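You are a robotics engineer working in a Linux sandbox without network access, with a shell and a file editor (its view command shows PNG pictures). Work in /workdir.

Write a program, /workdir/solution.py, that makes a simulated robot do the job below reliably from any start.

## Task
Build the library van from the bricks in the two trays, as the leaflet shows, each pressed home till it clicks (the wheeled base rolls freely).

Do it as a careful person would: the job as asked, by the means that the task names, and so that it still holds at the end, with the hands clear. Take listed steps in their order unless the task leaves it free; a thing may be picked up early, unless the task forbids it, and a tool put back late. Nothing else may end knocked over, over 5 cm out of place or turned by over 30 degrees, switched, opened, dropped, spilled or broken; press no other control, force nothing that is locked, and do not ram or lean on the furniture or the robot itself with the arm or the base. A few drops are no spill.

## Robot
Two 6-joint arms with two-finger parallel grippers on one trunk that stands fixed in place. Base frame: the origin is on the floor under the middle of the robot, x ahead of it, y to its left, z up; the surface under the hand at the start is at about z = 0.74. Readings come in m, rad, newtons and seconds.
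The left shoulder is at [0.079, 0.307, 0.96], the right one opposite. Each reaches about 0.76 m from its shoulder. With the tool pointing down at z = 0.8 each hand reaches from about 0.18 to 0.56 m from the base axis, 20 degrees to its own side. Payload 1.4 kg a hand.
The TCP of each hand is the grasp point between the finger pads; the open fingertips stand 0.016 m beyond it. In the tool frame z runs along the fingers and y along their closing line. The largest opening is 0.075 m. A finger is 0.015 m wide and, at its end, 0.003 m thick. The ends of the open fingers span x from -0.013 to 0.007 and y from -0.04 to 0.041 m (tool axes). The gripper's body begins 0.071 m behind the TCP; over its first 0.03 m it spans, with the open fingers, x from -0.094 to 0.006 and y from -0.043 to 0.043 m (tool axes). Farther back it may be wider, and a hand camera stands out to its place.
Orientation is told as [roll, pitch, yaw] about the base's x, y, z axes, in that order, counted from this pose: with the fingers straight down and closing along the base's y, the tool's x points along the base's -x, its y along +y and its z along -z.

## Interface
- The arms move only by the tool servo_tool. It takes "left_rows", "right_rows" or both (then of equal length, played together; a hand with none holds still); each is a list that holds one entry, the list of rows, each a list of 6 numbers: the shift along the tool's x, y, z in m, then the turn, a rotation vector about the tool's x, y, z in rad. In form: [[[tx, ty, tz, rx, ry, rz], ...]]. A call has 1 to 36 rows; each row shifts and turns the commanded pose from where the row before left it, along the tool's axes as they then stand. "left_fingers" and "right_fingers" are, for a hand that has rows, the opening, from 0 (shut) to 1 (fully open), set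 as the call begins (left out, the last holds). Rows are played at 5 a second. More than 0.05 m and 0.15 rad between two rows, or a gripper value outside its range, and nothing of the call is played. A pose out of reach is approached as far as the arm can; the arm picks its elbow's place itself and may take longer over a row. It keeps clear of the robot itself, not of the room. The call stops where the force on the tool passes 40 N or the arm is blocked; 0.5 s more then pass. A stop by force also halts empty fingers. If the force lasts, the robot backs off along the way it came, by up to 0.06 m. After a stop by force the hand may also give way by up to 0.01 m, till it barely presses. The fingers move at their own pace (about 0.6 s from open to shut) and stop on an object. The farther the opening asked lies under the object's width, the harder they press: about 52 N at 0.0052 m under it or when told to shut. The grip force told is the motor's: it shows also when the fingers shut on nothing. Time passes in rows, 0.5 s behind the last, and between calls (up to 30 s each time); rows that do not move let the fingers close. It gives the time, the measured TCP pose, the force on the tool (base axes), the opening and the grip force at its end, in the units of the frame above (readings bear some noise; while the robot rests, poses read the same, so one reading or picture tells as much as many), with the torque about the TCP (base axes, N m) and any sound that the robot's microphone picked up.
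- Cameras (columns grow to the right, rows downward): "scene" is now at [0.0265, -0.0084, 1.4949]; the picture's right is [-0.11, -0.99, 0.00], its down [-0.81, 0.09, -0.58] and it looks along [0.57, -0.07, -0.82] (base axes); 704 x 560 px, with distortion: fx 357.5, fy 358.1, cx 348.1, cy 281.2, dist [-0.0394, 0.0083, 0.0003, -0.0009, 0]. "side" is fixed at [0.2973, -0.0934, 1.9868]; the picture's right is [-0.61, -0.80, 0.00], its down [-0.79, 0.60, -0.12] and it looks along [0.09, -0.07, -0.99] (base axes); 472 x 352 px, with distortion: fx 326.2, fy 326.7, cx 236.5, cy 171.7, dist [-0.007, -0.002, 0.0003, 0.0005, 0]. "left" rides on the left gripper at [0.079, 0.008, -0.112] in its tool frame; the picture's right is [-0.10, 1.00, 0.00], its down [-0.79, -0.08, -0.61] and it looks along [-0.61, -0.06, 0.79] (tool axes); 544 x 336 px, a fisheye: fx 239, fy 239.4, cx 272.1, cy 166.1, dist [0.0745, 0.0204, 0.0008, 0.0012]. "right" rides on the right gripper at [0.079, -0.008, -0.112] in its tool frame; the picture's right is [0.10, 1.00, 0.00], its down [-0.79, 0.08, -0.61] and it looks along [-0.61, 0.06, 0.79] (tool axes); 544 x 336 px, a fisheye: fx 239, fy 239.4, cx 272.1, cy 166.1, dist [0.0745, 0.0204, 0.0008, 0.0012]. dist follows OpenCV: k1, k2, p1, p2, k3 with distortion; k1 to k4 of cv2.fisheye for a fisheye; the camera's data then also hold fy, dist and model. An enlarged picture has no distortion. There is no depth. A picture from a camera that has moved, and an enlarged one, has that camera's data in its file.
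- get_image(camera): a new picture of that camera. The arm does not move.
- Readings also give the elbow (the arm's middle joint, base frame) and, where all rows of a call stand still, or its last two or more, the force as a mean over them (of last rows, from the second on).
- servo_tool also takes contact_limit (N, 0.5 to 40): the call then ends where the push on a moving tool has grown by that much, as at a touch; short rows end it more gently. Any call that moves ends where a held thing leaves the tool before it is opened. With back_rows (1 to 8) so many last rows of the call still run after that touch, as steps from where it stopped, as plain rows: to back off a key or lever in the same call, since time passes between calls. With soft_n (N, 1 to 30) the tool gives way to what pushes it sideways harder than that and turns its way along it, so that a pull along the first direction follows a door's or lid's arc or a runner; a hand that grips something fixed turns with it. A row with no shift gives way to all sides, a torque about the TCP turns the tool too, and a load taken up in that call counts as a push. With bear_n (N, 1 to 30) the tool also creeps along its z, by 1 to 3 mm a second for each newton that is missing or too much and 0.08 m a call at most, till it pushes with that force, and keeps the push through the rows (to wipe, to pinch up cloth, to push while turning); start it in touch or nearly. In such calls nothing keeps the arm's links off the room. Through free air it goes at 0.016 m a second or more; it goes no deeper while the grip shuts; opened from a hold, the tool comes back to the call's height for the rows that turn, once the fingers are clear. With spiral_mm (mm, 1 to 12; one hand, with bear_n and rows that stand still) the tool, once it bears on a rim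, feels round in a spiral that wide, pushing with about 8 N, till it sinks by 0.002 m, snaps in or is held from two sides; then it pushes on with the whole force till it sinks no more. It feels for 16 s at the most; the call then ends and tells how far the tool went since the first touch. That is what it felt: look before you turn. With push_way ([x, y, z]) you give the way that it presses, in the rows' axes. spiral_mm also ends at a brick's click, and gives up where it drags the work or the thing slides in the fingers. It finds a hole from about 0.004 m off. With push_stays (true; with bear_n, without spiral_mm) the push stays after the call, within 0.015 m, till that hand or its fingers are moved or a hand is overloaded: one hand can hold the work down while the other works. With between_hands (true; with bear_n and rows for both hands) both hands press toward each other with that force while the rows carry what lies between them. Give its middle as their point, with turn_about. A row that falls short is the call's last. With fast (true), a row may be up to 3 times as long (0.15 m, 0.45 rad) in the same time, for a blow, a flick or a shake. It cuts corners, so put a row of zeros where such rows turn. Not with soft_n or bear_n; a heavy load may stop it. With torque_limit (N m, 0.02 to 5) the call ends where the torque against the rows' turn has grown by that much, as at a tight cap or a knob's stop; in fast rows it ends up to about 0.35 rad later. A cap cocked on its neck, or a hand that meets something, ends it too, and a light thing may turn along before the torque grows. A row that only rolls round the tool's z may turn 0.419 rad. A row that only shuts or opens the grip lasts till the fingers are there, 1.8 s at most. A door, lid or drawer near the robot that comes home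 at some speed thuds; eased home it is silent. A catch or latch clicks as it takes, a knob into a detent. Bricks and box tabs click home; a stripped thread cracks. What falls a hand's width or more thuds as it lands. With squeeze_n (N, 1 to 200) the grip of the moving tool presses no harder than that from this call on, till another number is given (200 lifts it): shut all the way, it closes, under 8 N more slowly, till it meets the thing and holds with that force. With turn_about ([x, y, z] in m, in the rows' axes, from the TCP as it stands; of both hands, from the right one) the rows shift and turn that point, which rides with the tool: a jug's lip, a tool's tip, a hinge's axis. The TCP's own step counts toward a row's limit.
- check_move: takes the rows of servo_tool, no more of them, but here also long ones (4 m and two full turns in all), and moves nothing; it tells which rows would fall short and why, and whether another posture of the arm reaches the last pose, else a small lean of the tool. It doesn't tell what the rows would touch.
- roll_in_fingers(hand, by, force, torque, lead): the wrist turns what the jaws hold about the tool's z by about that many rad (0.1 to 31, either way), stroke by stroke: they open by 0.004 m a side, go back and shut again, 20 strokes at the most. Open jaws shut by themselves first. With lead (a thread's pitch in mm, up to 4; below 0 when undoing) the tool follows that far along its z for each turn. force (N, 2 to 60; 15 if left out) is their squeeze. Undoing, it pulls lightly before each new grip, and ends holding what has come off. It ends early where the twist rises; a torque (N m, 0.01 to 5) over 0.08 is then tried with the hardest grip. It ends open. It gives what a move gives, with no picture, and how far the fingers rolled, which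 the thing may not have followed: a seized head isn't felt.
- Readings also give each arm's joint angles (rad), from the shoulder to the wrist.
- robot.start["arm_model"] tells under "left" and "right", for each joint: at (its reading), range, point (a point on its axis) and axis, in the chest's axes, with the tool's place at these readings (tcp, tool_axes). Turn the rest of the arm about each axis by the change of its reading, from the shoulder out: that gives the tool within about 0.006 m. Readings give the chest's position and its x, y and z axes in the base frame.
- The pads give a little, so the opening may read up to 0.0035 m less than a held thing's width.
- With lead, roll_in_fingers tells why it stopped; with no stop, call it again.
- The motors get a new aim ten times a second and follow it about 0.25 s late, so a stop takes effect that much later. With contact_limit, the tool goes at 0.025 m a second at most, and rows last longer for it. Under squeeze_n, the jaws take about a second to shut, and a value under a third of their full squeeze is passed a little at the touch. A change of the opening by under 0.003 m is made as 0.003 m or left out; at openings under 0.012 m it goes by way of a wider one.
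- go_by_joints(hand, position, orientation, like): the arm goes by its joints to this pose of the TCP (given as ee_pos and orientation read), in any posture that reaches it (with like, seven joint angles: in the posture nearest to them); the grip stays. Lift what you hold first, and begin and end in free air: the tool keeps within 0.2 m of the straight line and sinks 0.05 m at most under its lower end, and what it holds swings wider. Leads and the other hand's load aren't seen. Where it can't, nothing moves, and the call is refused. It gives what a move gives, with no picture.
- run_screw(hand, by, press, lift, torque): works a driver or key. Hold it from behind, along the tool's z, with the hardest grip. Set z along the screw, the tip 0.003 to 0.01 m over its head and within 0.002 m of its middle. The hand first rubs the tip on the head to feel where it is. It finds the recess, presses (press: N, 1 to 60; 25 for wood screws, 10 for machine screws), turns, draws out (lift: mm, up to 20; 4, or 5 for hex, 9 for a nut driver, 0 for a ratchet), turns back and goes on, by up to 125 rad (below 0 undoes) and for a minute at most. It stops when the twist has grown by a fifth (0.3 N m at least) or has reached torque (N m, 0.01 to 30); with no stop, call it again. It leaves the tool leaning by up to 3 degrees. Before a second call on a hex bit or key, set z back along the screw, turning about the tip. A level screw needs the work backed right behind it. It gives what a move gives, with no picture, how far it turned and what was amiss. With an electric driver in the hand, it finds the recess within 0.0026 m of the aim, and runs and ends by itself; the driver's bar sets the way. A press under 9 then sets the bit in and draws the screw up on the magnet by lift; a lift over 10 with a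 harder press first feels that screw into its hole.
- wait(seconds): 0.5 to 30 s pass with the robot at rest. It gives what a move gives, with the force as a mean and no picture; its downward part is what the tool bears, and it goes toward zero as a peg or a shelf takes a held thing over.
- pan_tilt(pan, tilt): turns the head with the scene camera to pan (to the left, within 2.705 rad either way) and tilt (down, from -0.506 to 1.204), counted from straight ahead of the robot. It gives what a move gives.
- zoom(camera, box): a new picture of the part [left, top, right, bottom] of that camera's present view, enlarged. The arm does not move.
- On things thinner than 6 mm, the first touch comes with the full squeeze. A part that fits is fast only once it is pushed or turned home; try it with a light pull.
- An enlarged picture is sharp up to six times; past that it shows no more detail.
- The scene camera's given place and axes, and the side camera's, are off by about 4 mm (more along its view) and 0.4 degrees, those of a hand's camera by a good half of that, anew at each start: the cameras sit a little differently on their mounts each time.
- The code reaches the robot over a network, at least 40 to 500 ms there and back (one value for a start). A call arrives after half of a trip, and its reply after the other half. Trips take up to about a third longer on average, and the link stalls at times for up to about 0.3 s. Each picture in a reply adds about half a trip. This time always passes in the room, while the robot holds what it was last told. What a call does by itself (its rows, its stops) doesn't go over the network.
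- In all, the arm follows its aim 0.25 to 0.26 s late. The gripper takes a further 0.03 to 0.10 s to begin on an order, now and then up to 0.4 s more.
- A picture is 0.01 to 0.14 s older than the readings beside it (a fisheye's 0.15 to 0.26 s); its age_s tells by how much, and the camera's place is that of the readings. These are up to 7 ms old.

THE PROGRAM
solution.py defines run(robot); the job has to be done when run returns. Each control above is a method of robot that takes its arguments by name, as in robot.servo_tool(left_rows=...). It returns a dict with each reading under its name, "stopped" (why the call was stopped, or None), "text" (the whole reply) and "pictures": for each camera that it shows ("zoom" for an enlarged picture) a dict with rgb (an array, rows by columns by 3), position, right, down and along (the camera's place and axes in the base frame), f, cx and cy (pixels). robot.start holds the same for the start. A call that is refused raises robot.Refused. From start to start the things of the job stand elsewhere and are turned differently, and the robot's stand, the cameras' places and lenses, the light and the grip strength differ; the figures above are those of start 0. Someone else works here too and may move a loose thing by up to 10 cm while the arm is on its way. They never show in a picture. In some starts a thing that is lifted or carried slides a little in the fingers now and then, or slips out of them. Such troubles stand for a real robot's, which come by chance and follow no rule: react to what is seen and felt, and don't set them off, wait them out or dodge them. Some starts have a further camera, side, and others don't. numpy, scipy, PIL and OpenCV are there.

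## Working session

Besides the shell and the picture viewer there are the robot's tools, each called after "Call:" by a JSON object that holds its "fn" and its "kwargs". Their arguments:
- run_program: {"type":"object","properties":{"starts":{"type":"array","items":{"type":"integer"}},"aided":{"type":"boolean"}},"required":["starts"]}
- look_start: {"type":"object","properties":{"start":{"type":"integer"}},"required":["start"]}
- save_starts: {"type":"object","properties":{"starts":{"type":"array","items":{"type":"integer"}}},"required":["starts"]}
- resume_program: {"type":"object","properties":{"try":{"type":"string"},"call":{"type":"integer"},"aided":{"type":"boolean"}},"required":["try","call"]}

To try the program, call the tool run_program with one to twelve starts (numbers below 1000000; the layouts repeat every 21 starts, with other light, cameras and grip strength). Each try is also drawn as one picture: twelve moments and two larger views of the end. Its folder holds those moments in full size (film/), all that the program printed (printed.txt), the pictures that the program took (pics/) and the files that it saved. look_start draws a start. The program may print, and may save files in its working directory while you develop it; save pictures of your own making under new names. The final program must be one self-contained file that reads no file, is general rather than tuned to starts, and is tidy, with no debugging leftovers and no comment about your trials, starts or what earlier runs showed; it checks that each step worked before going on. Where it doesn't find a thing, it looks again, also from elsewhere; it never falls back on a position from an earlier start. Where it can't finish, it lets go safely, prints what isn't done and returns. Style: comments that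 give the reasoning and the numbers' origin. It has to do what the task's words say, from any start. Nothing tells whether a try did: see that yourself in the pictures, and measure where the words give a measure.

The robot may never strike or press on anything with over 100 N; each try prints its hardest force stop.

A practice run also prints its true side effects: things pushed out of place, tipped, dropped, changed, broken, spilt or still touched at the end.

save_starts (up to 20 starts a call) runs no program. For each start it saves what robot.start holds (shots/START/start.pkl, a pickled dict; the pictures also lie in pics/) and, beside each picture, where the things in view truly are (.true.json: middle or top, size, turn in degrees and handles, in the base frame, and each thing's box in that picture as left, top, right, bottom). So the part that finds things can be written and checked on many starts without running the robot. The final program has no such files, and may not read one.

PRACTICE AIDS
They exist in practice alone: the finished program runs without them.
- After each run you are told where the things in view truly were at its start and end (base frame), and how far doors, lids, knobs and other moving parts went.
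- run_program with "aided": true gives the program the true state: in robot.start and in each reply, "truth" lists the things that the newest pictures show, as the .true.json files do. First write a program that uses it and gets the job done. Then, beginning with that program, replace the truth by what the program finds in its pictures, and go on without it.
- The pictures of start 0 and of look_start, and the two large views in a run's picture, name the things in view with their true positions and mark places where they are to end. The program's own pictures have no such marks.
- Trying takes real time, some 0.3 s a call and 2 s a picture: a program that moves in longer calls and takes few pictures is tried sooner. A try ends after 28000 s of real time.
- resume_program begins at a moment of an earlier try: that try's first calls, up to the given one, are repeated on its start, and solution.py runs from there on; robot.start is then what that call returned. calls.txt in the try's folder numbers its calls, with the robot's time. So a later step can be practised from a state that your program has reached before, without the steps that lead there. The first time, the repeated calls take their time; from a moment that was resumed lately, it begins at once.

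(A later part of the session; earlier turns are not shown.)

```bash
cd /workdir && cat src/40_arm.py src/45_hand.py
```

```text
# ---------------------------------------------------------------------------
# Arms
# ---------------------------------------------------------------------------

FINGERS_DOWN = np.diag([-1.0, 1.0, -1.0])
JOINTS = [0, 1, 3, 4, 5, 6]         # the third of the seven readings is no joint
SHOULDER, WRIST = 1, [3, 4, 5]      # among those six

# The joints' figures (rad) come from moving each one slowly to and fro.
PRE_SLIDING = 2.5e-3    # travel over which a joint's friction builds up
RUN_UP = 0.018          # travel after which it slides steadily, and so stops where it is meant to
BACKLASH = np.array([3.7, 1.5, 0.3, 0.8, 2.0, 1.5]) * 1e-3      # half the play of each gear
# N m per rad, from how far the command has to lead for a given force.
STIFFNESS = np.array([80.0, 80.0, 80.0, 10.0, 10.0, 10.0])

# check_move shows where the arm would meet the robot itself: when it swings inward
# or folds its elbow past these angles, and when the camera, the back of the
# gripper or the fingertips (tool's axes) come too near the trunk's upper corner.
INMOST_SWING, TIGHTEST_ELBOW = 1.26, 2.61
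OUTERMOST = np.array([(0.1, 0, -0.11, 1), (-0.09, 0, -0.07, 1), (0, 0, FINGERTIP, 1)]).T
TRUNK, TRUNK_MARGIN = np.array([[0.16], [0.4], [0.76]]), 0.067


class Trouble(Exception):
    """A step did not work out."""


class Rethink(Trouble):
    """A closer look has shown that a plan won't do; all is still where it is thought to be."""


class Linkage:
    """Forward and inverse kinematics from the robot's arm model."""

    def __init__(self, start, hand):
        model = start["arm_model"][hand]
        chest = np.array(start["chest position"]).round(2)
        self.at = np.array(model["at"])[JOINTS]
        self.limits = np.array(model["range"])[JOINTS]
        self.points = np.array(model["point"])[JOINTS] + chest
        self.axes = np.array([unit(model["axis"][joint]) for joint in JOINTS])
        self.tool = axes_pose(model["tool_axes"], np.array(model["tcp"]) + chest)
        # The last two axes cross in the wrist point, which lies in the plane of
        # the three parallel joints.
        self.wrist = self.points[4] + self.axes[4] * (self.axes[4] @ (self.points[5] - self.points[4]))
        self.wrist_in_tool = apply(inverse(self.tool), self.wrist)
        self.outward = np.cross(self.axes[1], (0, 0, 1))
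        self.upper = self.in_plane(self.points[2] - self.points[1])
        self.fore = self.in_plane(self.points[3] - self.points[2])
        self.straight = self.at[2] - np.angle(self.fore / self.upper)
        self.limits[0, 1], self.limits[2] = INMOST_SWING, (self.straight + 0.05, TIGHTEST_ELBOW)

    def in_plane(self, vector):
        """A vector of the arm's plane as a complex number whose angle grows with the joints'."""
        return vector[..., 2] + 1j * (vector @ self.outward)

    def stages(self, joints):
        """How these joint angles (one set or many) move each link, from the trunk to the tool."""
        frames = [np.eye(4)]
        for axis, point, angle in zip(self.axes, self.points, np.moveaxis(joints - self.at, -1, 0)):
            rotation = turns(axis, angle)
            frames.append(frames[-1] @ pose(rotation, point - rotation @ point))
        return frames

    def forward(self, joints):
        return self.stages(joints)[-1] @ self.tool

    def chain(self, joints):
        """The tool's pose, and each joint's axis and a point on it."""
        *frames, last = self.stages(joints)
        return (last @ self.tool, np.array([frame[:3, :3] @ axis for frame, axis in zip(frames, self.axes)]),
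                np.array([apply(frame, point) for frame, point in zip(frames, self.points)]))

    def jacobian(self, joints, in_tool):
        """Speed of a point that rides on the tool (rows 0-2) and its turn (rows 3-5) per joint."""
        tool, axes, points = self.chain(joints)
        return np.vstack([np.cross(axes, apply(tool, in_tool) - points).T, axes.T])

    def solve(self, tools):
        """Joint angles (elbow up, unlimited) for one pose or many; too far ones get a straight elbow."""
        origin, pitch_axis, rotations = self.points[0], self.axes[1], tools[..., :3, :3]
        wrist = rotations @ self.wrist_in_tool + tools[..., :3, 3] - origin
        swing = wrap(np.arctan2(wrist[..., 1], wrist[..., 0]) - math.atan2(self.outward[1], self.outward[0]))
        back = turns((0, 0, 1), -swing)
        change = back @ rotations @ self.tool[:3, :3].T
        roll_axis = change @ self.axes[5]
        sense = np.sign(np.cross(self.axes[4], self.axes[5]) @ pitch_axis)
        side = sense * (np.arcsin(np.clip(roll_axis @ pitch_axis, -1, 1)) - math.asin(self.axes[5] @ pitch_axis))
        sideways = turns(self.axes[4], side)
        pitch = np.angle(self.in_plane(roll_axis) / self.in_plane(sideways @ self.axes[5]))
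        pitched = turns(pitch_axis, pitch)
        rolled = np.swapaxes(pitched @ sideways, -1, -2) @ change @ self.axes[4]
        roll = np.arctan2(rolled @ np.cross(self.axes[5], self.axes[4]), rolled @ self.axes[4])
        span = self.in_plane((back @ wrist[..., None])[..., 0] + origin - self.points[1]
                             + pitched @ (self.points[3] - self.wrist))
        upper, fore = abs(self.upper), abs(self.fore)
        bend = np.arccos(np.clip((abs(span) ** 2 - upper ** 2 - fore ** 2) / (2 * upper * fore), -1, 1))
        shoulder = np.angle(span / (upper + fore * np.exp(1j * bend)) / self.upper)
        elbow = self.straight + bend - self.at[2]
        joints = self.at + np.stack([swing * self.axes[0][2], shoulder, elbow,
                                     pitch - shoulder - elbow, side, roll], -1)
        joints[..., [3, 5]] = wrap(joints[..., [3, 5]])
        return joints

    def slack(self, joints):
        """About how far (rad) the arm is from the end of a joint's range, from being stretched, or from the trunk."""
        ends = np.minimum(joints - self.limits[:, 0], self.limits[:, 1] - joints).min(-1)
        beyond = np.maximum(np.abs(self.forward(joints)[..., :3, :] @ OUTERMOST) - TRUNK, 0)
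        trunk = 4 * (np.linalg.norm(beyond, axis=-2).min(-1) - TRUNK_MARGIN)
        return np.min([ends, (joints[..., 2] - self.straight - 0.1) / 2, trunk], 0)

    def sway(self, joints):
        """How far the tool wanders by itself: an elbow that is bent by under 0.85 rad does not hold still."""
        return np.maximum(0, 0.85 - (joints[..., 2] - self.straight)) * 5 * MM

    def reach(self, point):
        """Level distance from the shoulder's upright axis."""
        return np.linalg.norm((point - self.points[0])[..., :2], axis=-1)

    def dead_band(self, joints):
        """How far a command leads a sliding joint: its friction, which grows with its load, over its stiffness."""
        tool = self.forward(joints)
        slant = np.linalg.norm(tool[:2, 2])
        return np.array([8.5, 5.5 + 44 * self.reach(tool[:3, 3]), 13.5 + 4 * slant,
                         12.8 + 9 * slant, 13.4, 11.5]) * 1e-3


class Arm:
    """One arm, driven joint by joint with the joints' friction and play allowed for."""

    def __init__(self, robot, hand, sounds):
        self.robot, self.name, self.sounds = robot, hand, sounds
        self.link = Linkage(robot.start, hand)
        self.motors = np.array(robot.start[hand + "_joint angles"])[JOINTS]
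        self.play = np.zeros(6)             # motor minus link
        self.aim = self.motors              # the commanded joint angles, as far as they are known
        self.read(robot.start)

    @property
    def joints(self):
        return self.motors - self.play

    def read(self, reply):
        motors = np.array(reply[self.name + "_joint angles"])[JOINTS]
        self.play = np.clip(self.play + motors - self.motors, -BACKLASH, BACKLASH)
        self.motors, self.stopped = motors, reply.get("stopped")
        self.force = np.array(reply[self.name + "_contact_force"])
        self.opening = reply[self.name + "_grip_width"]
        for sound in ("click", "pop"):
            self.sounds[sound] += str(reply.get("heard")).count(sound)
        if reply.get("heard"): note("HEARD", what=str(reply.get("heard")))

    def rows_to(self, aims):
        """Rows that lead the command through these joint angles."""
        rows, last = [], self.link.forward(self.aim)
        for aim in aims:
            step = twist_of(inverse(last) @ self.link.forward(aim))
            parts = math.ceil(max(np.linalg.norm(step[:3]) / 0.045, np.linalg.norm(step[3:]) / 0.135, 1e-6))
            for part in range(1, parts + 1):
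                tool = self.link.forward(self.aim + (aim - self.aim) * part / parts)
                rows.append([float(x) for x in twist_of(inverse(last) @ tool)])
                last = tool
            self.aim = np.array(aim)
        return rows

    def command(self, aims, fingers=None):
        """Play these commands. A stop leaves the command near the arm, and is a Trouble."""
        rows = self.rows_to(aims)
        options = {} if fingers is None else {self.name + "_fingers": float(np.clip(fingers / FULL_OPENING, 0, 1))}
        for first in range(0, len(rows), 36):
            try:
                self.read(self.robot.servo_tool(**{self.name + "_rows": [rows[first:first + 36]]}, **options))
            except self.robot.Refused as refusal:
                self.stopped = str(refusal)
            if self.stopped:
                self.aim = self.motors
                note("STOPPED", why=self.stopped)
                raise Trouble(f"the {self.name} arm was stopped: {self.stopped}")

    def set_fingers(self, opening):
        self.command([self.aim] * 4, opening)

    def follow(self, path, fingers=None, free=True):
        """Go through these joint angles, each command ahead by the joint's play and dead band.

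        At the end the commands fall back into the middle of their bands, where the joints stay put.
        """
        joints, play, lead = self.joints, self.play, self.aim - self.motors
        aims, run = [], np.zeros(6)
        for point in np.clip(path, *self.link.limits.T):
            step, band = point - joints, self.link.dead_band(point)
            lead = np.clip(lead + step / PRE_SLIDING * band, -band, band)
            play = np.clip(play + step / PRE_SLIDING * 2 * BACKLASH, -BACKLASH, BACKLASH)
            run = np.where(step * run < 0, 0, run) + step
            joints = point
            aims.append(point + play + lead)
        self.command(aims + [aims[-1]] * 2 + [joints + play], fingers)
        # Where a joint slid freely, its rest tells where the command truly was.
        slid = np.abs(run) > 0.7 * RUN_UP
        self.play = np.where(slid, play, self.play)
        miss = self.motors - (joints + play)
        if free:
            self.aim = self.aim + slid * miss * np.clip(np.abs(miss) / 0.016, 0.25, 1)

    def settle(self, goal, ways, fingers=None):
        """Bring joints to the goal with a run-up in the given ways (+1 or -1; 0 stays as it is)."""
        start = self.joints
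        goal = np.where(ways == 0, start, goal)
        back = goal - ways * np.maximum(RUN_UP, (goal - start) * ways)
        self.follow(joint_path(start, back) + [back] + list(np.linspace(back, goal, 5)[1:]), fingers)


def eased(count):
    """Shares of a way that starts and ends slowly."""
    return (1 - np.cos(np.linspace(0, math.pi, count + 1)[1:])) / 2


def joint_path(start, *stations):
    path = []
    for goal in stations:
        path += [start + (goal - start) * t for t in eased(int(np.abs(goal - start).max() / 0.1) + 2)]
        start = goal
    return path


class Hand(Arm):
    """An arm with its camera, which teaches it where it truly is.

    The errors are: offset and gain of each joint's reading, a shift and a turn of
    the whole arm, and a shift and a turn of the tool against the last joint.
    """

    ERROR_SPREAD = np.r_[[0.04] * 6, 0.01, 0.02, 0.02, 0.02, 0.01, 0.005,
                         0.015, 0.008, 0.008, 0.01, 0.02, 0.01, [0.001] * 3, [0.004] * 3]
    USUAL = np.array([0, 0.8, 1.3, 1.0, 1.57, 0])       # where the gains have no effect
    UNEXPLAINED = np.r_[[0.8 * MM] * 3, [0.3 * DEG] * 3]    # what this model leaves over in a look

    def __init__(self, robot, hand, sounds):
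        super().__init__(robot, hand, sounds)
        self.lens = robot.start["pictures"][hand]
        self.mount = inverse(self.link.forward(self.joints)) @ camera_pose(self.lens)
        self.sightings = []
        self.set_errors(np.zeros(24))
        self.held = self.hold = None        # the part in the fingers and its pose in the tool's axes
        self.taken_at = None                # the tool's pose when it took that part
        self.hold_score = 0.0               # how well the last picture agreed with the hold

    def set_errors(self, errors):
        self.errors = errors
        self.offsets, self.gains = errors[:6], errors[6:12]
        self.footing = shift(*self.link.points[0]) @ pose_of(errors[12:18]) @ shift(*-self.link.points[0])
        self.flange = pose_of(errors[18:])

    def true_joints(self, joints):
        return joints + self.offsets + self.gains * (joints - self.USUAL)

    def tool_at(self, joints):
        return self.footing @ self.link.forward(self.true_joints(joints)) @ self.flange

    @property
    def tool(self):
        return self.tool_at(self.joints)

    def joints_for(self, tools):
        """Joint readings that put the tool at this pose, or at each of these."""
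        true = self.link.solve(inverse(self.footing) @ tools @ inverse(self.flange))
        return (true - self.offsets + self.gains * self.USUAL) / (1 + self.gains)

    def slack(self, tools):
        return self.link.slack(self.joints_for(tools))

    def learn(self, seen, expected, vagueness, key):
        """Take in that a thing lying flat near `expected` was seen at `seen`.

        vagueness: how far its x, y and yaw may be from the expected ones.
        Sightings with the same key are of one thing that has not moved.
        """
        self.sightings = self.sightings[-39:] + [(self.joints, inverse(self.tool) @ seen, expected, vagueness, key)]
        things = {}
        for *_, vagueness, key in self.sightings:
            things.setdefault(key, (24 + 3 * len(things), vagueness))
        spread = np.concatenate([self.ERROR_SPREAD] + [vagueness for _, vagueness in things.values()])
        values = np.r_[self.errors, np.zeros(3 * len(things))]
        for step in range(3):
            normal, pull = np.diag(spread ** -2.0), -values / spread ** 2
            for joints, in_tool, expected, _, key in self.sightings:
                first = things[key][0]
                tool, axes, points = self.link.chain(self.true_joints(joints))
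                tool = self.footing @ tool @ self.flange
                found, (x, y, yaw) = tool @ in_tool, values[first:first + 3]
                truth = shift(x, y) @ turned(expected, yaw)
                miss = np.r_[found[:3, 3] - truth[:3, 3], turn_vector(found[:3, :3] @ truth[:3, :3].T)]
                rates = np.zeros((6, len(values)))
                rates[:, :6] = np.vstack([np.cross(axes, found[:3, 3] - apply(self.footing, points)).T, axes.T])
                rates[:, 6:12] = rates[:, :6] * (joints - self.USUAL)
                for column, frame in ((12, shift(*self.link.points[0])), (18, tool)):
                    rates[:3, column:column + 3] = rates[3:, column + 3:column + 6] = frame[:3, :3]
                    rates[:3, column + 3:column + 6] = np.cross(frame[:3, :3].T, found[:3, 3] - frame[:3, 3]).T
                rates[[0, 1, 5], [first, first + 1, first + 2]] = -1
                weights = self.UNEXPLAINED ** -2.0
                if step:    # a sighting that fits badly counts for less
                    weights = weights / (1 + (miss ** 2 @ weights) / 25)
                normal += rates.T @ (rates * weights[:, None])
                pull -= rates.T @ (weights * miss)
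            values = values + np.linalg.solve(normal, pull)
            self.set_errors(values[:24])
        return self.tool @ self.sightings[-1][1]

    def command(self, aims, fingers=None):
        super().command(aims, fingers)
        if self.held and self.opening < NOTHING_HELD:
            raise Trouble(f"the {self.held} is not in the fingers")

    def look(self, points, margin=0.0):
        """An enlarged picture that shows these points with a margin (m) around them."""
        camera = self.tool @ self.mount
        local = apply(inverse(camera), points)
        pixels = lens_pixels(self.lens, local)
        size = np.array(self.lens["rgb"].shape[1::-1])
        # 46 pixels make the sixfold enlargement, past which there is no more detail.
        half = np.ptp(pixels, axis=0).max() / 2 + margin * self.lens["f"] / np.linalg.norm(local.mean(0))
        half = np.clip(half, 46, 120)
        middle = np.clip((pixels.min(0) + pixels.max(0)) / 2, half, size - half)
        box = [int(x) for x in np.r_[middle - half, middle + half]]
        return Picture(self.robot.zoom(camera=self.name, box=box)["pictures"]["zoom"], camera)

    def finger_screens(self):
        return make_fingers(self.opening).solids.moved(self.tool)

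    def find_own_fingers(self):
        """Correct the camera's place on its mount by where it sees the open fingers."""
        fingers = make_fingers(self.opening)
        picture = self.look(apply(self.tool, fingers.edges[:, :3]), 5 * MM)
        guess = search(picture, fingers, [self.tool], 5 * MM)[0][1]
        fit = refine(picture, fingers, guess, [3 * MM] * 3 + [0.003] * 3, 2 * MM, prior=self.tool)
        if fit.score > 0.2:
            self.mount = inverse(fit.frame) @ picture.camera
        return fit

    def glide(self, tool, step=0.008, **options):
        """Go there in a straight line, as far as the arm reaches."""
        start = self.tool
        way, rotation = tool[:3, 3] - start[:3, 3], turn_vector(tool[:3, :3] @ start[:3, :3].T)
        count = int(max(np.linalg.norm(way) / step, np.linalg.norm(rotation) / 0.08)) + 2
        path = self.joints_for(np.array([pose(turn(rotation * t) @ start[:3, :3], start[:3, 3] + way * t)
                                         for t in eased(count)]))
        self.follow(path, **options)

    def poise(self, tool, bound_for, fingers=None):
        """Settle at a pose, each joint coming from the side that it will go on from."""
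        goal = self.joints_for(tool)
        if self.link.slack(goal) < 0:
            raise Rethink(f"the {self.name} arm does not reach that far")
        # A joint that has no part in it always comes from the same side, so that its play stays the same.
        ways = np.where(self.joints_for(bound_for) > goal - 0.002, 1, -1)
        self.settle(goal, ways, fingers)

    def touch(self, point, drop):
        """Lower a point that rides on the tool by the shoulder alone, so that it ends with a light push."""
        aim = self.aim.copy()
        lever = -self.link.jacobian(self.true_joints(self.joints), point)[2, SHOULDER]
        aim[SHOULDER] = self.motors[SHOULDER] + drop / lever + self.link.dead_band(self.joints)[SHOULDER] + 0.006
        self.command(list(np.linspace(self.aim, aim, 8)[1:]) + [aim])

    def presses(self, point, forces):
        """Push straight down with that point, by each of these forces in turn."""
        touching = self.aim.copy()
        per_newton = -self.link.jacobian(self.true_joints(self.joints), point)[2] / STIFFNESS
        for force in forces:
            pushing = touching + force * per_newton
            with contextlib.suppress(Trouble):      # a part that snaps home can jolt the arm into a stop
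                self.command(list(np.linspace(self.aim, pushing, 9)[1:]) + [pushing] * 4)
            note("  press", n=force, force=self.force)
            yield force
            if self.stopped:
                return

    def relax(self):
        """Take the push away. The joints spring back as it goes, so this takes two rounds."""
        for share in (0.8, 1):
            self.command(list(np.linspace(self.aim, self.aim + share * (self.motors - self.aim), 5)[1:]))
```

```bash
cd /workdir && cat src/50_plan.py src/60_work.py
```

```text
# ---------------------------------------------------------------------------
# Grips and free ways
# ---------------------------------------------------------------------------

def finger_points():
    sections = finger_sections(0, 1)
    return np.unique(np.vstack([face_points((a[i - 1], a[i], b[i], b[i - 1]), spacing * MM)
                                for a, b, spacing in zip(sections, sections[1:], (3.5, 5, 10, 14))
                                for i in range(4)]).round(5), axis=0)


FINGER_POINTS = finger_points()
HOUSING_POINTS = np.vstack([box_points(box, 0.016) for box in HOUSING])


def gripper_points(opening):
    finger = FINGER_POINTS + (0, opening / 2, 0)
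    return np.vstack([finger, finger * (1, -1, 1), HOUSING_POINTS])


class Obstacles:
    """What the gripper must not touch, apart from the level it stands over."""

    def __init__(self, solids):
        self.solids = solids
        self.lows = np.array([hull.min(0) for hull in solids.hulls]).reshape(-1, 3)
        self.highs = np.array([hull.max(0) for hull in solids.hulls]).reshape(-1, 3)

    def distance(self, points, far=0.03):
        """Each point's distance from the nearest obstacle, up to `far`."""
        nearest = np.full(len(points), far)
        for index in np.flatnonzero(((self.lows < points.max(0) + far) & (self.highs > points.min(0) - far)).all(1)):
            planes = self.solids.planes[index]
            nearest = np.minimum(nearest, (planes[:, :3] @ points.T + planes[:, 3:]).max(0))
        return nearest

    def room(self, tool, opening, level=TABLE):
        """The gripper's clearance. Its far end counts as nearer: a slight tilt moves that most."""
        local = gripper_points(opening)
        points = apply(tool, local)
        allowance = np.clip(-local[:, 2], 0, 0.08) * 0.05
        above = np.where(local[:, 2] < 0, points[:, 2] - level, np.inf)
        return float((np.minimum(self.distance(points), above) - allowance).min())


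def pointing(yaw, tilt=0.0, lean=0.0):
    """The tool's axes. At yaw 0 it closes along y and has its camera toward -x;
    tilt swings the fingers toward +x, lean toward +y."""
    return turn((0, 0, yaw)) @ turn((lean, 0, 0)) @ turn((0, -tilt, 0)) @ FINGERS_DOWN


def squared(hold, shape):
    """A part's pose in the tool's axes once the pads have pressed it flat and into their middle."""
    axis = np.abs(hold[1, :3]).argmax()
    rotation = turn_onto(hold[:3, axis] * np.sign(hold[1, axis]), (0, 1, 0))
    pivot = np.array([0, 0, FINGERTIP - 5 * MM])
    hold = shift(*pivot) @ pose(rotation) @ shift(*-pivot) @ hold
    return shift(y=-apply(hold, shape.middle)[1]) @ hold


class Grip:
    """A way to take a part: the tool's pose in the part's frame, and the width between the pads."""

    def __init__(self, tool, width, cost):
        self.tool, self.width, self.cost = tool, width, cost


def pad_field(kind, axis):
    """Corners of the box whose faces the pads can take when they close along that axis of a part."""
    shape = SHAPES[kind]
    body = np.vstack(shape.bodies.hulls[:1] if kind == "base" else shape.bodies.hulls)
    if kind.startswith("slope"):    # by its toe, or by the high part of its sides
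        return np.minimum(body, (1, 1, TOE_HEIGHT) if axis == 0 else (PITCH / 2, 1, 1))
    return body


@functools.lru_cache(maxsize=None)
def grips_for(kind, rest=0, tilts=(0, 15, -15, 25, 35, 45, 50), leans=(0, 10, -10, 18, -18),
              skews=(0, 15, -15, 25, -25), offsets=(0, 8, -8, 16, -16, 24, -24)):
    """Grips on two opposite upright faces, the cheapest first (angles in degrees, offsets in mm)."""
    shape, grips = SHAPES[kind], []
    lying = shape.set_on(0, shape.rests[rest])
    for quarter in range(0, 360, 15 if kind == "round 1x1" and abs(lying[2, 2]) > 0.9 else 90):
        facing = spin(z=quarter * DEG) @ lying      # now the pads close along y
        if abs(facing[1, 2]) > 0.01:
            continue
        axis = np.abs(facing[1, :2]).argmax()
        field = apply(facing, pad_field(kind, axis))
        (length, width, tall), top, middle = np.ptp(field, axis=0), field[:, 2].max(), field.min(0) + field.max(0)
        facing = shift(*-middle[:2] / 2) @ facing
        for tilt, lean, skew, offset in itertools.product(tilts, leans, skews, offsets):
            cost = abs(tilt) / 30 + abs(lean) / 5 + abs(skew) / 7 + abs(offset) / 15
            cost += 2 * (kind.startswith("slope") and axis == 0)
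            tilt, lean, skew, offset = tilt * DEG, lean * DEG, skew * DEG, offset * MM
            span = width / math.cos(skew) + min(length, 0.025) * abs(math.tan(skew))
            span = span * math.cos(lean) + min(tall, 0.015) * abs(math.sin(lean))
            if span > 0.0665 or abs(offset) > max(0, length / 2 - 4.5 * MM) or skew and kind == "round 1x1":
                continue
            # The tips go 11 mm down a brick's faces, which keeps them 4 mm over the studs
            # that it is set among; beside a plate they go down to what it lies on.
            lowest = FINGER_FRONT * abs(math.sin(tilt)) + (span / 2 + 8 * MM) * abs(math.sin(lean))
            depth = (18 if kind.startswith("window") and not rest else 13 if kind == "base" else 11) * MM
            rise = width / 2 * abs(math.tan(lean))      # of the upper finger over the middle
            height = max(lowest, top - depth - rise)
            if top - height - rise * math.cos(lean) < (6 if lean else 2) * MM:
                continue
            # The pad's middle lies behind the tip, and a little away from the camera.
            under = min(top - height, depth)
            tip = (offset + under * (0.5 * math.tan(tilt) - 0.08),
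                   (top - height - min(tall, under) / 2) * math.tan(lean), height)
            tool = inverse(facing) @ pose(pointing(skew, tilt, lean), tip) @ shift(z=-FINGERTIP)
            grips.append(Grip(tool, span, cost))
    return sorted(grips, key=lambda grip: grip.cost)


def upright_grips(kind):
    return grips_for(kind, 0, (0,), (0,), (0,), (0, 2.5, -2.5, 8, -8))


def rolling_grips(part):
    """The steeply tilted grips from which the tool, tilting the other way, brings the part's top upward."""
    grips = grips_for(part.kind, part.rest, (45, 40, 50, 35, -35, -40, -45), (0,), (0,))
    return [grip for grip in grips if rolled(part, grip, 90)[2, 2] > part.frame[2, 2] + 0.5]


def rolled(part, grip, angle):
    """The part's pose once the tool has swung that far (degrees) about its closing line, past the upright."""
    tool = part.frame @ grip.tool
    return tool @ spin(y=-np.sign(tool[2, 0]) * angle * DEG) @ inverse(grip.tool)


# ---------------------------------------------------------------------------
# Handling single parts
# ---------------------------------------------------------------------------

PARKED = np.array([-0.5, -0.1, 1.62, 1.3, 1.57, 0])     # either arm; clear of the head's view
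FIRST_LOOK, LAST_LOOK = 0.055, 0.026    # how far behind its grip the tool stands when it looks
LEAST_ROOM = 2.5 * MM                   # beside a finger: the arm stops within about 1.5 mm


class Bench:
    """The table with what is on it, and the two hands that work there."""

    def __init__(self, robot):
        self.robot = robot
        self.sounds = collections.Counter()     # a brick clicks as it latches, and pops if it comes loose again
        self.hands = [Hand(robot, name, self.sounds) for name in ("left", "right")]
        self.failures = []                      # (hand, tool's pose) of the grips that have gone wrong
        self.furniture, self.van, self.parts, self.mounted = None, None, [], []

    def obstacles(self, *ignored, loose=True):
        solids = self.furniture.solids
        for part in self.parts:
            if part not in ignored and (loose or part is self.van):
                solids += (part.shape.solids if part is self.van else part.shape.box).moved(part.frame)
        return Obstacles(solids)

    @staticmethod
    def raised(hand, joints, height):
        """Joint angles that hold the tool as these do, but at least that high and, if need be, nearer."""
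        tool = hand.tool_at(joints)
        inward = (hand.link.points[0] - tool[:3, 3]) * (1, 1, 0)
        tool = shift(z=max(0, TABLE + height - tool[2, 3])) @ tool
        lifted = hand.joints_for(np.array([shift(*inward * share) @ tool for share in np.arange(0, 0.5, 0.03)]))
        reached = hand.link.slack(lifted) > 0.01
        return lifted[reached.argmax()] if reached.any() else joints - (0, 2 * height, 0, 0, 0, 0)

    @staticmethod
    def way_room(hand, path, obstacles):
        room, load = np.inf, box_points(hand.held.shape.box.hulls[0], 0.008) if hand.held else None
        for joints in path:
            tool = hand.tool_at(joints)
            room = min(room, obstacles.room(tool, hand.opening if hand.held else FULL_OPENING),
                       tool[2, 3] - FINGERTIP - TABLE)
            if hand.held:
                points = apply(tool @ hand.hold, load)
                room = min(room, obstacles.distance(points).min(), points[:, 2].min() - TABLE)
        return room

    def travel(self, hand, goal, fingers=None):
        """Go to these joint angles by the lowest of a few ways that keeps clear."""
        for other in self.hands:
            if other is not hand and np.abs(goal - PARKED).max() > 0.05:
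                self.park(other)
        start, obstacles = hand.joints, self.obstacles(hand.held)
        enough = min(0.018, 0.8 * self.way_room(hand, [start, goal], obstacles))
        routes = [[]] + [[self.raised(hand, start, height), self.raised(hand, goal, height)]
                         for height in (0.09, 0.12, 0.16, 0.2)]
        routes.append([routes[-1][0], np.r_[(start[0] + goal[0]) / 2, PARKED[1:5], (start[5] + goal[5]) / 2],
                       routes[-1][1]])
        ways = []
        for stations in routes:
            path = joint_path(start, *stations, goal)
            fine = np.linspace(np.array([start] + path[:-1]), np.array(path), 3)[1:].reshape(-1, 6)
            ways.append((self.way_room(hand, fine, obstacles), path))
            if ways[-1][0] >= enough:
                break
        room, path = max(ways, key=lambda way: way[0])
        note("travel", hand=hand.name, route=len(ways), room=room * 1e3)
        hand.follow(path, fingers)

    def park(self, hand):
        if np.abs(hand.joints - PARKED).max() > 0.05:
            if self.furniture is None:
                hand.follow(joint_path(hand.joints, PARKED))
            else:
                self.travel(hand, PARKED)

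    def screens(self, hand, target):
        """All that may hide the target from the hand's camera."""
        solids = hand.finger_screens()
        for part in self.parts:
            if part not in (target, hand.held) and np.linalg.norm(part.middle - target.middle) < 0.13:
                solids += part.shape.bodies.moved(part.frame)
        if hand.held:
            solids += hand.held.shape.solids.moved(hand.tool @ hand.hold)
        return solids

    def locate(self, hand, part, reach):
        """Find a part near its last place in a close-up, and note where it is."""
        rough = len(hand.sightings) < 2     # the hand's errors are still unknown
        reach = max(reach, 0.025 * rough)
        picture = hand.look(apply(part.frame, part.shape.corners), reach)
        screens = self.screens(hand, part)
        # Sliding a guess over the picture keeps its size, so far moves along the view need their own guesses.
        along = unit((part.middle - picture.eye) * (1, 1, 0)) * reach
        guesses = [shift(*along * far + (0, 0, dz)) @ turned(part.frame, yaw * DEG)
                   for far in ((0, -0.8, 0.8) if reach > 0.02 else (0,))
                   for yaw in ((-8, -4, 0, 4, 8) if reach > 8 * MM else (0,))
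                   for dz in ((-0.01, 0, 0.01) if rough else (-0.003, 0, 0.003))]
        spread = [0.01] * 3 + [0.1] * 3 if rough or part.perched else lying_spread(0.005, 0.005, 0.02, 0.1)
        fits = [refine(picture, part.shape, guess, spread, 3 * MM, screens)
                for _, guess in search(picture, part.shape, guesses, reach, screens)[:4]]
        fit = max(fits, key=lambda fit: fit.score, default=Fit(part.frame))
        fit = refine(picture, part.shape, fit.frame, spread, 1.2 * MM, screens)
        if part is not self.van and reach > 8 * MM and fit.score < 0.42:
            # A fair fit scores more. The part may have been turned or, less likely, lie on another side.
            others = [refine(picture, part.shape, other.frame, spread, 1.2 * MM, screens)
                      for other in self.matches_in(picture, part, part.middle, part.bottom, screens)[:3]]
            fit = max([fit] + [other for other in others if other.score > 0.33],
                      key=lambda fit: evidence_of(fit) * (2 if part.shape.rest_at(fit.frame) == part.rest else 1))
        note("locate", hand=hand.name, part=str(part), score=fit.score, miss=inverse(part.frame) @ fit.frame,
             picture=picture, shapes=[(part.shape, fit.frame)], screens=screens, keep=(part.colour, part.kind, part.frame, reach, rough, screens.hulls, len(self.mounted)))
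        if fit.score < (0.18 if part is self.van else 0.25):
            if part is not self.van:
                self.parts.remove(part)
            raise Trouble(f"the {part} is not where it was")
        if np.abs(fit.frame - part.frame)[:3, :3].max() > 0.3:
            part.frame, part.seen_as = fit.frame, None
            raise Rethink(f"the {part} lies otherwise than was thought")
        if part.perched:
            part.frame = fit.frame
            return
        if part.seen_as is None:
            vagueness = (0.03 if reach > 0.025 else 5 * MM,) * 2 + (1.0,)
            part.seen_as = (self.furniture.settled(part.shape, part.frame), vagueness, object())
        part.frame = hand.learn(fit.frame, *part.seen_as)

    def matches_in(self, picture, part, point, height, screens):
        """How the part may lie, on any side, near a point on that level; the likeliest first."""
        tones = hue_saturation_value(picture.smooth, np.percentile(picture.smooth, 80))
        pixel = picture.project(np.r_[point[:2], height + 0.01])[0]
        matches = matches_near(picture, colour_mask(part.colour, *tones, lenient=True), part.on_each_side(),
                               pixel, 0.025, lambda _: height, screens)
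        return sorted((match for match in matches if not match.overlaps(self.van)), key=lambda match: -match.evidence)

    @staticmethod
    def opening_for(tool, width, obstacles):
        """The opening that leaves the fingers most room on both sides, and that room."""
        best = (-1, 0)
        for gap in (7 * MM, 4.5 * MM, 3 * MM):
            opening = min(FULL_OPENING, width + 2 * gap)
            room = obstacles.room(tool, opening)
            if room > 0:
                room = min(room, *(obstacles.room(tool @ shift(z=-back), opening) for back in (0.02, 0.045)))
            best = max(best, (min(room, (opening - width) / 2), opening))
            if room > gap:
                break
        return best[::-1]

    def pick(self, hand, part, grip):
        note("PICK", hand=hand.name, part=str(part), cost=grip.cost, reach=float(hand.link.reach(part.middle)))
        self.travel(hand, hand.joints_for(part.frame @ grip.tool @ shift(z=-FIRST_LOOK)), FULL_OPENING)
        self.locate(hand, part, 0.015)
        opening, room = self.opening_for(part.frame @ grip.tool, grip.width, self.obstacles(part))
        self.failures.append((hand, part.frame @ grip.tool))
        if room < LEAST_ROOM - MM or hand.slack(part.frame @ grip.tool) < 0.03:
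            raise Rethink(f"the {part} has to be taken in another way")
        for attempt in range(6):
            tool = part.frame @ grip.tool
            hand.poise(tool @ shift(z=-LAST_LOOK), tool, opening)
            self.locate(hand, part, 5 * MM)
            miss = twist_of(inverse(part.frame @ grip.tool) @ hand.tool)
            note("  above", miss=pose_of(miss), room=room * 1e3)
            if np.abs(miss[:2]).max() < (1.2 + 0.3 * attempt) * MM:
                break
        # Down along the tool, with the joints that have no part in that left alone.
        tool = part.frame @ grip.tool
        low = apply(tool, (0, 0, FINGERTIP))[2] < part.bottom + 3 * MM
        hand.glide(hand.tool @ shift(z=MM * low - miss[2]), step=0.006, free=not low)
        for attempt in range(4):
            miss = (inverse(tool) @ hand.tool)[:3, 3]
            note("  at grip", miss=inverse(tool) @ hand.tool, force=hand.force)
            if (np.abs(miss) < np.array([3, 4, 2.5]) * MM + 0.7 * attempt * MM).all():
                break
            hand.glide(tool, step=0.002, free=not low)
        else:
            raise Trouble(f"the {hand.name} hand does not get to the {part}")
        hand.set_fingers(0)
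        note("  shut", miss=inverse(tool) @ hand.tool, force=hand.force, opening=hand.opening)
        if hand.opening < NOTHING_HELD:
            raise Trouble(f"the fingers missed the {part}")
        hold, part.seen_as = inverse(hand.tool) @ part.frame, None
        hand.held, hand.hold, hand.taken_at = part, squared(hold, part.shape), hand.tool
        up = shift(z=0.03) @ hand.tool
        hand.glide(up if hand.slack(up) > 0.01 else hand.tool @ shift(z=-0.04))
        self.check_hold(hand, hold)
        self.failures.pop()

    @staticmethod
    def fit_held(hand, picture, screens, *other_holds):
        """Search for the part in the fingers. Between the pads it can only slide and tip."""
        shape, tool = hand.held.shape, hand.tool
        middle = apply(hand.hold, shape.middle)
        sight = unit((middle - hand.mount[:3, 3]) * (1, 0, 1))
        tipped = [shift(*middle + sight * depth * MM) @ spin(y=tip * DEG) @ shift(*-middle) @ hand.hold
                  for depth in (-10, -5, 0, 5, 10) for tip in (-20, -10, 0, 10, 20)]
        guesses = [tool @ hold for hold in (hand.hold, *other_holds)]
        guesses += [match for _, match in search(picture, shape, list(tool @ tipped), 0.012, screens, lying=False)[:4]]
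        spread = [0.004] * 3 + [0.06] * 3
        fit = max((refine(picture, shape, guess, spread, 3 * MM, screens) for guess in guesses),
                  key=lambda fit: fit.score)
        return refine(picture, shape, fit.frame, spread, 1.2 * MM, screens)

    def check_hold(self, hand, *other_holds):
        """See how the part sits in the fingers."""
        part, screens = hand.held, hand.finger_screens()
        picture = hand.look(apply(hand.tool @ hand.hold, part.shape.corners), 8 * MM)
        fit = self.fit_held(hand, picture, screens, *other_holds)
        note("hold", score=fit.score, miss=inverse(hand.tool @ hand.hold) @ fit.frame, picture=picture, opening=hand.opening,
             shapes=[(part.shape, fit.frame)], screens=screens, hold=hand.hold, keep=(part.kind, hand.tool))
        if fit.score < 0.2:
            raise Trouble(f"the {part} does not sit in the fingers as it should")
        hand.hold, hand.hold_score = inverse(hand.tool) @ fit.frame, fit.score

    def put_down(self, hand, frame):
        part = hand.held
        note("PUT", hand=hand.name, part=str(part), at=frame)
        tool = frame @ inverse(hand.hold)
        above = shift(z=0.025) @ tool
        self.travel(hand, hand.joints_for(above if hand.slack(above) > 0 else tool @ shift(z=-0.035)))
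        with contextlib.suppress(Trouble):      # what can't be made out is set down by feel
            self.check_hold(hand)
        tool = frame @ inverse(hand.hold)
        # The aim lies 3 mm under the surface, as the height is only known that well.
        hand.glide(shift(z=-3 * MM) @ tool, step=0.005, free=False)
        note("  down", miss=inverse(tool) @ hand.tool, force=hand.force)
        part.frame = self.furniture.settled(part.shape, hand.tool @ hand.hold)
        self.let_go(hand, self.opening_for(hand.tool, hand.opening, self.obstacles(part))[0])
        self.locate(hand, part, 9 * MM)

    @staticmethod
    def let_go(hand, opening):
        hand.held = None
        hand.set_fingers(opening)
        hand.glide(hand.tool @ shift(z=-0.045))
```

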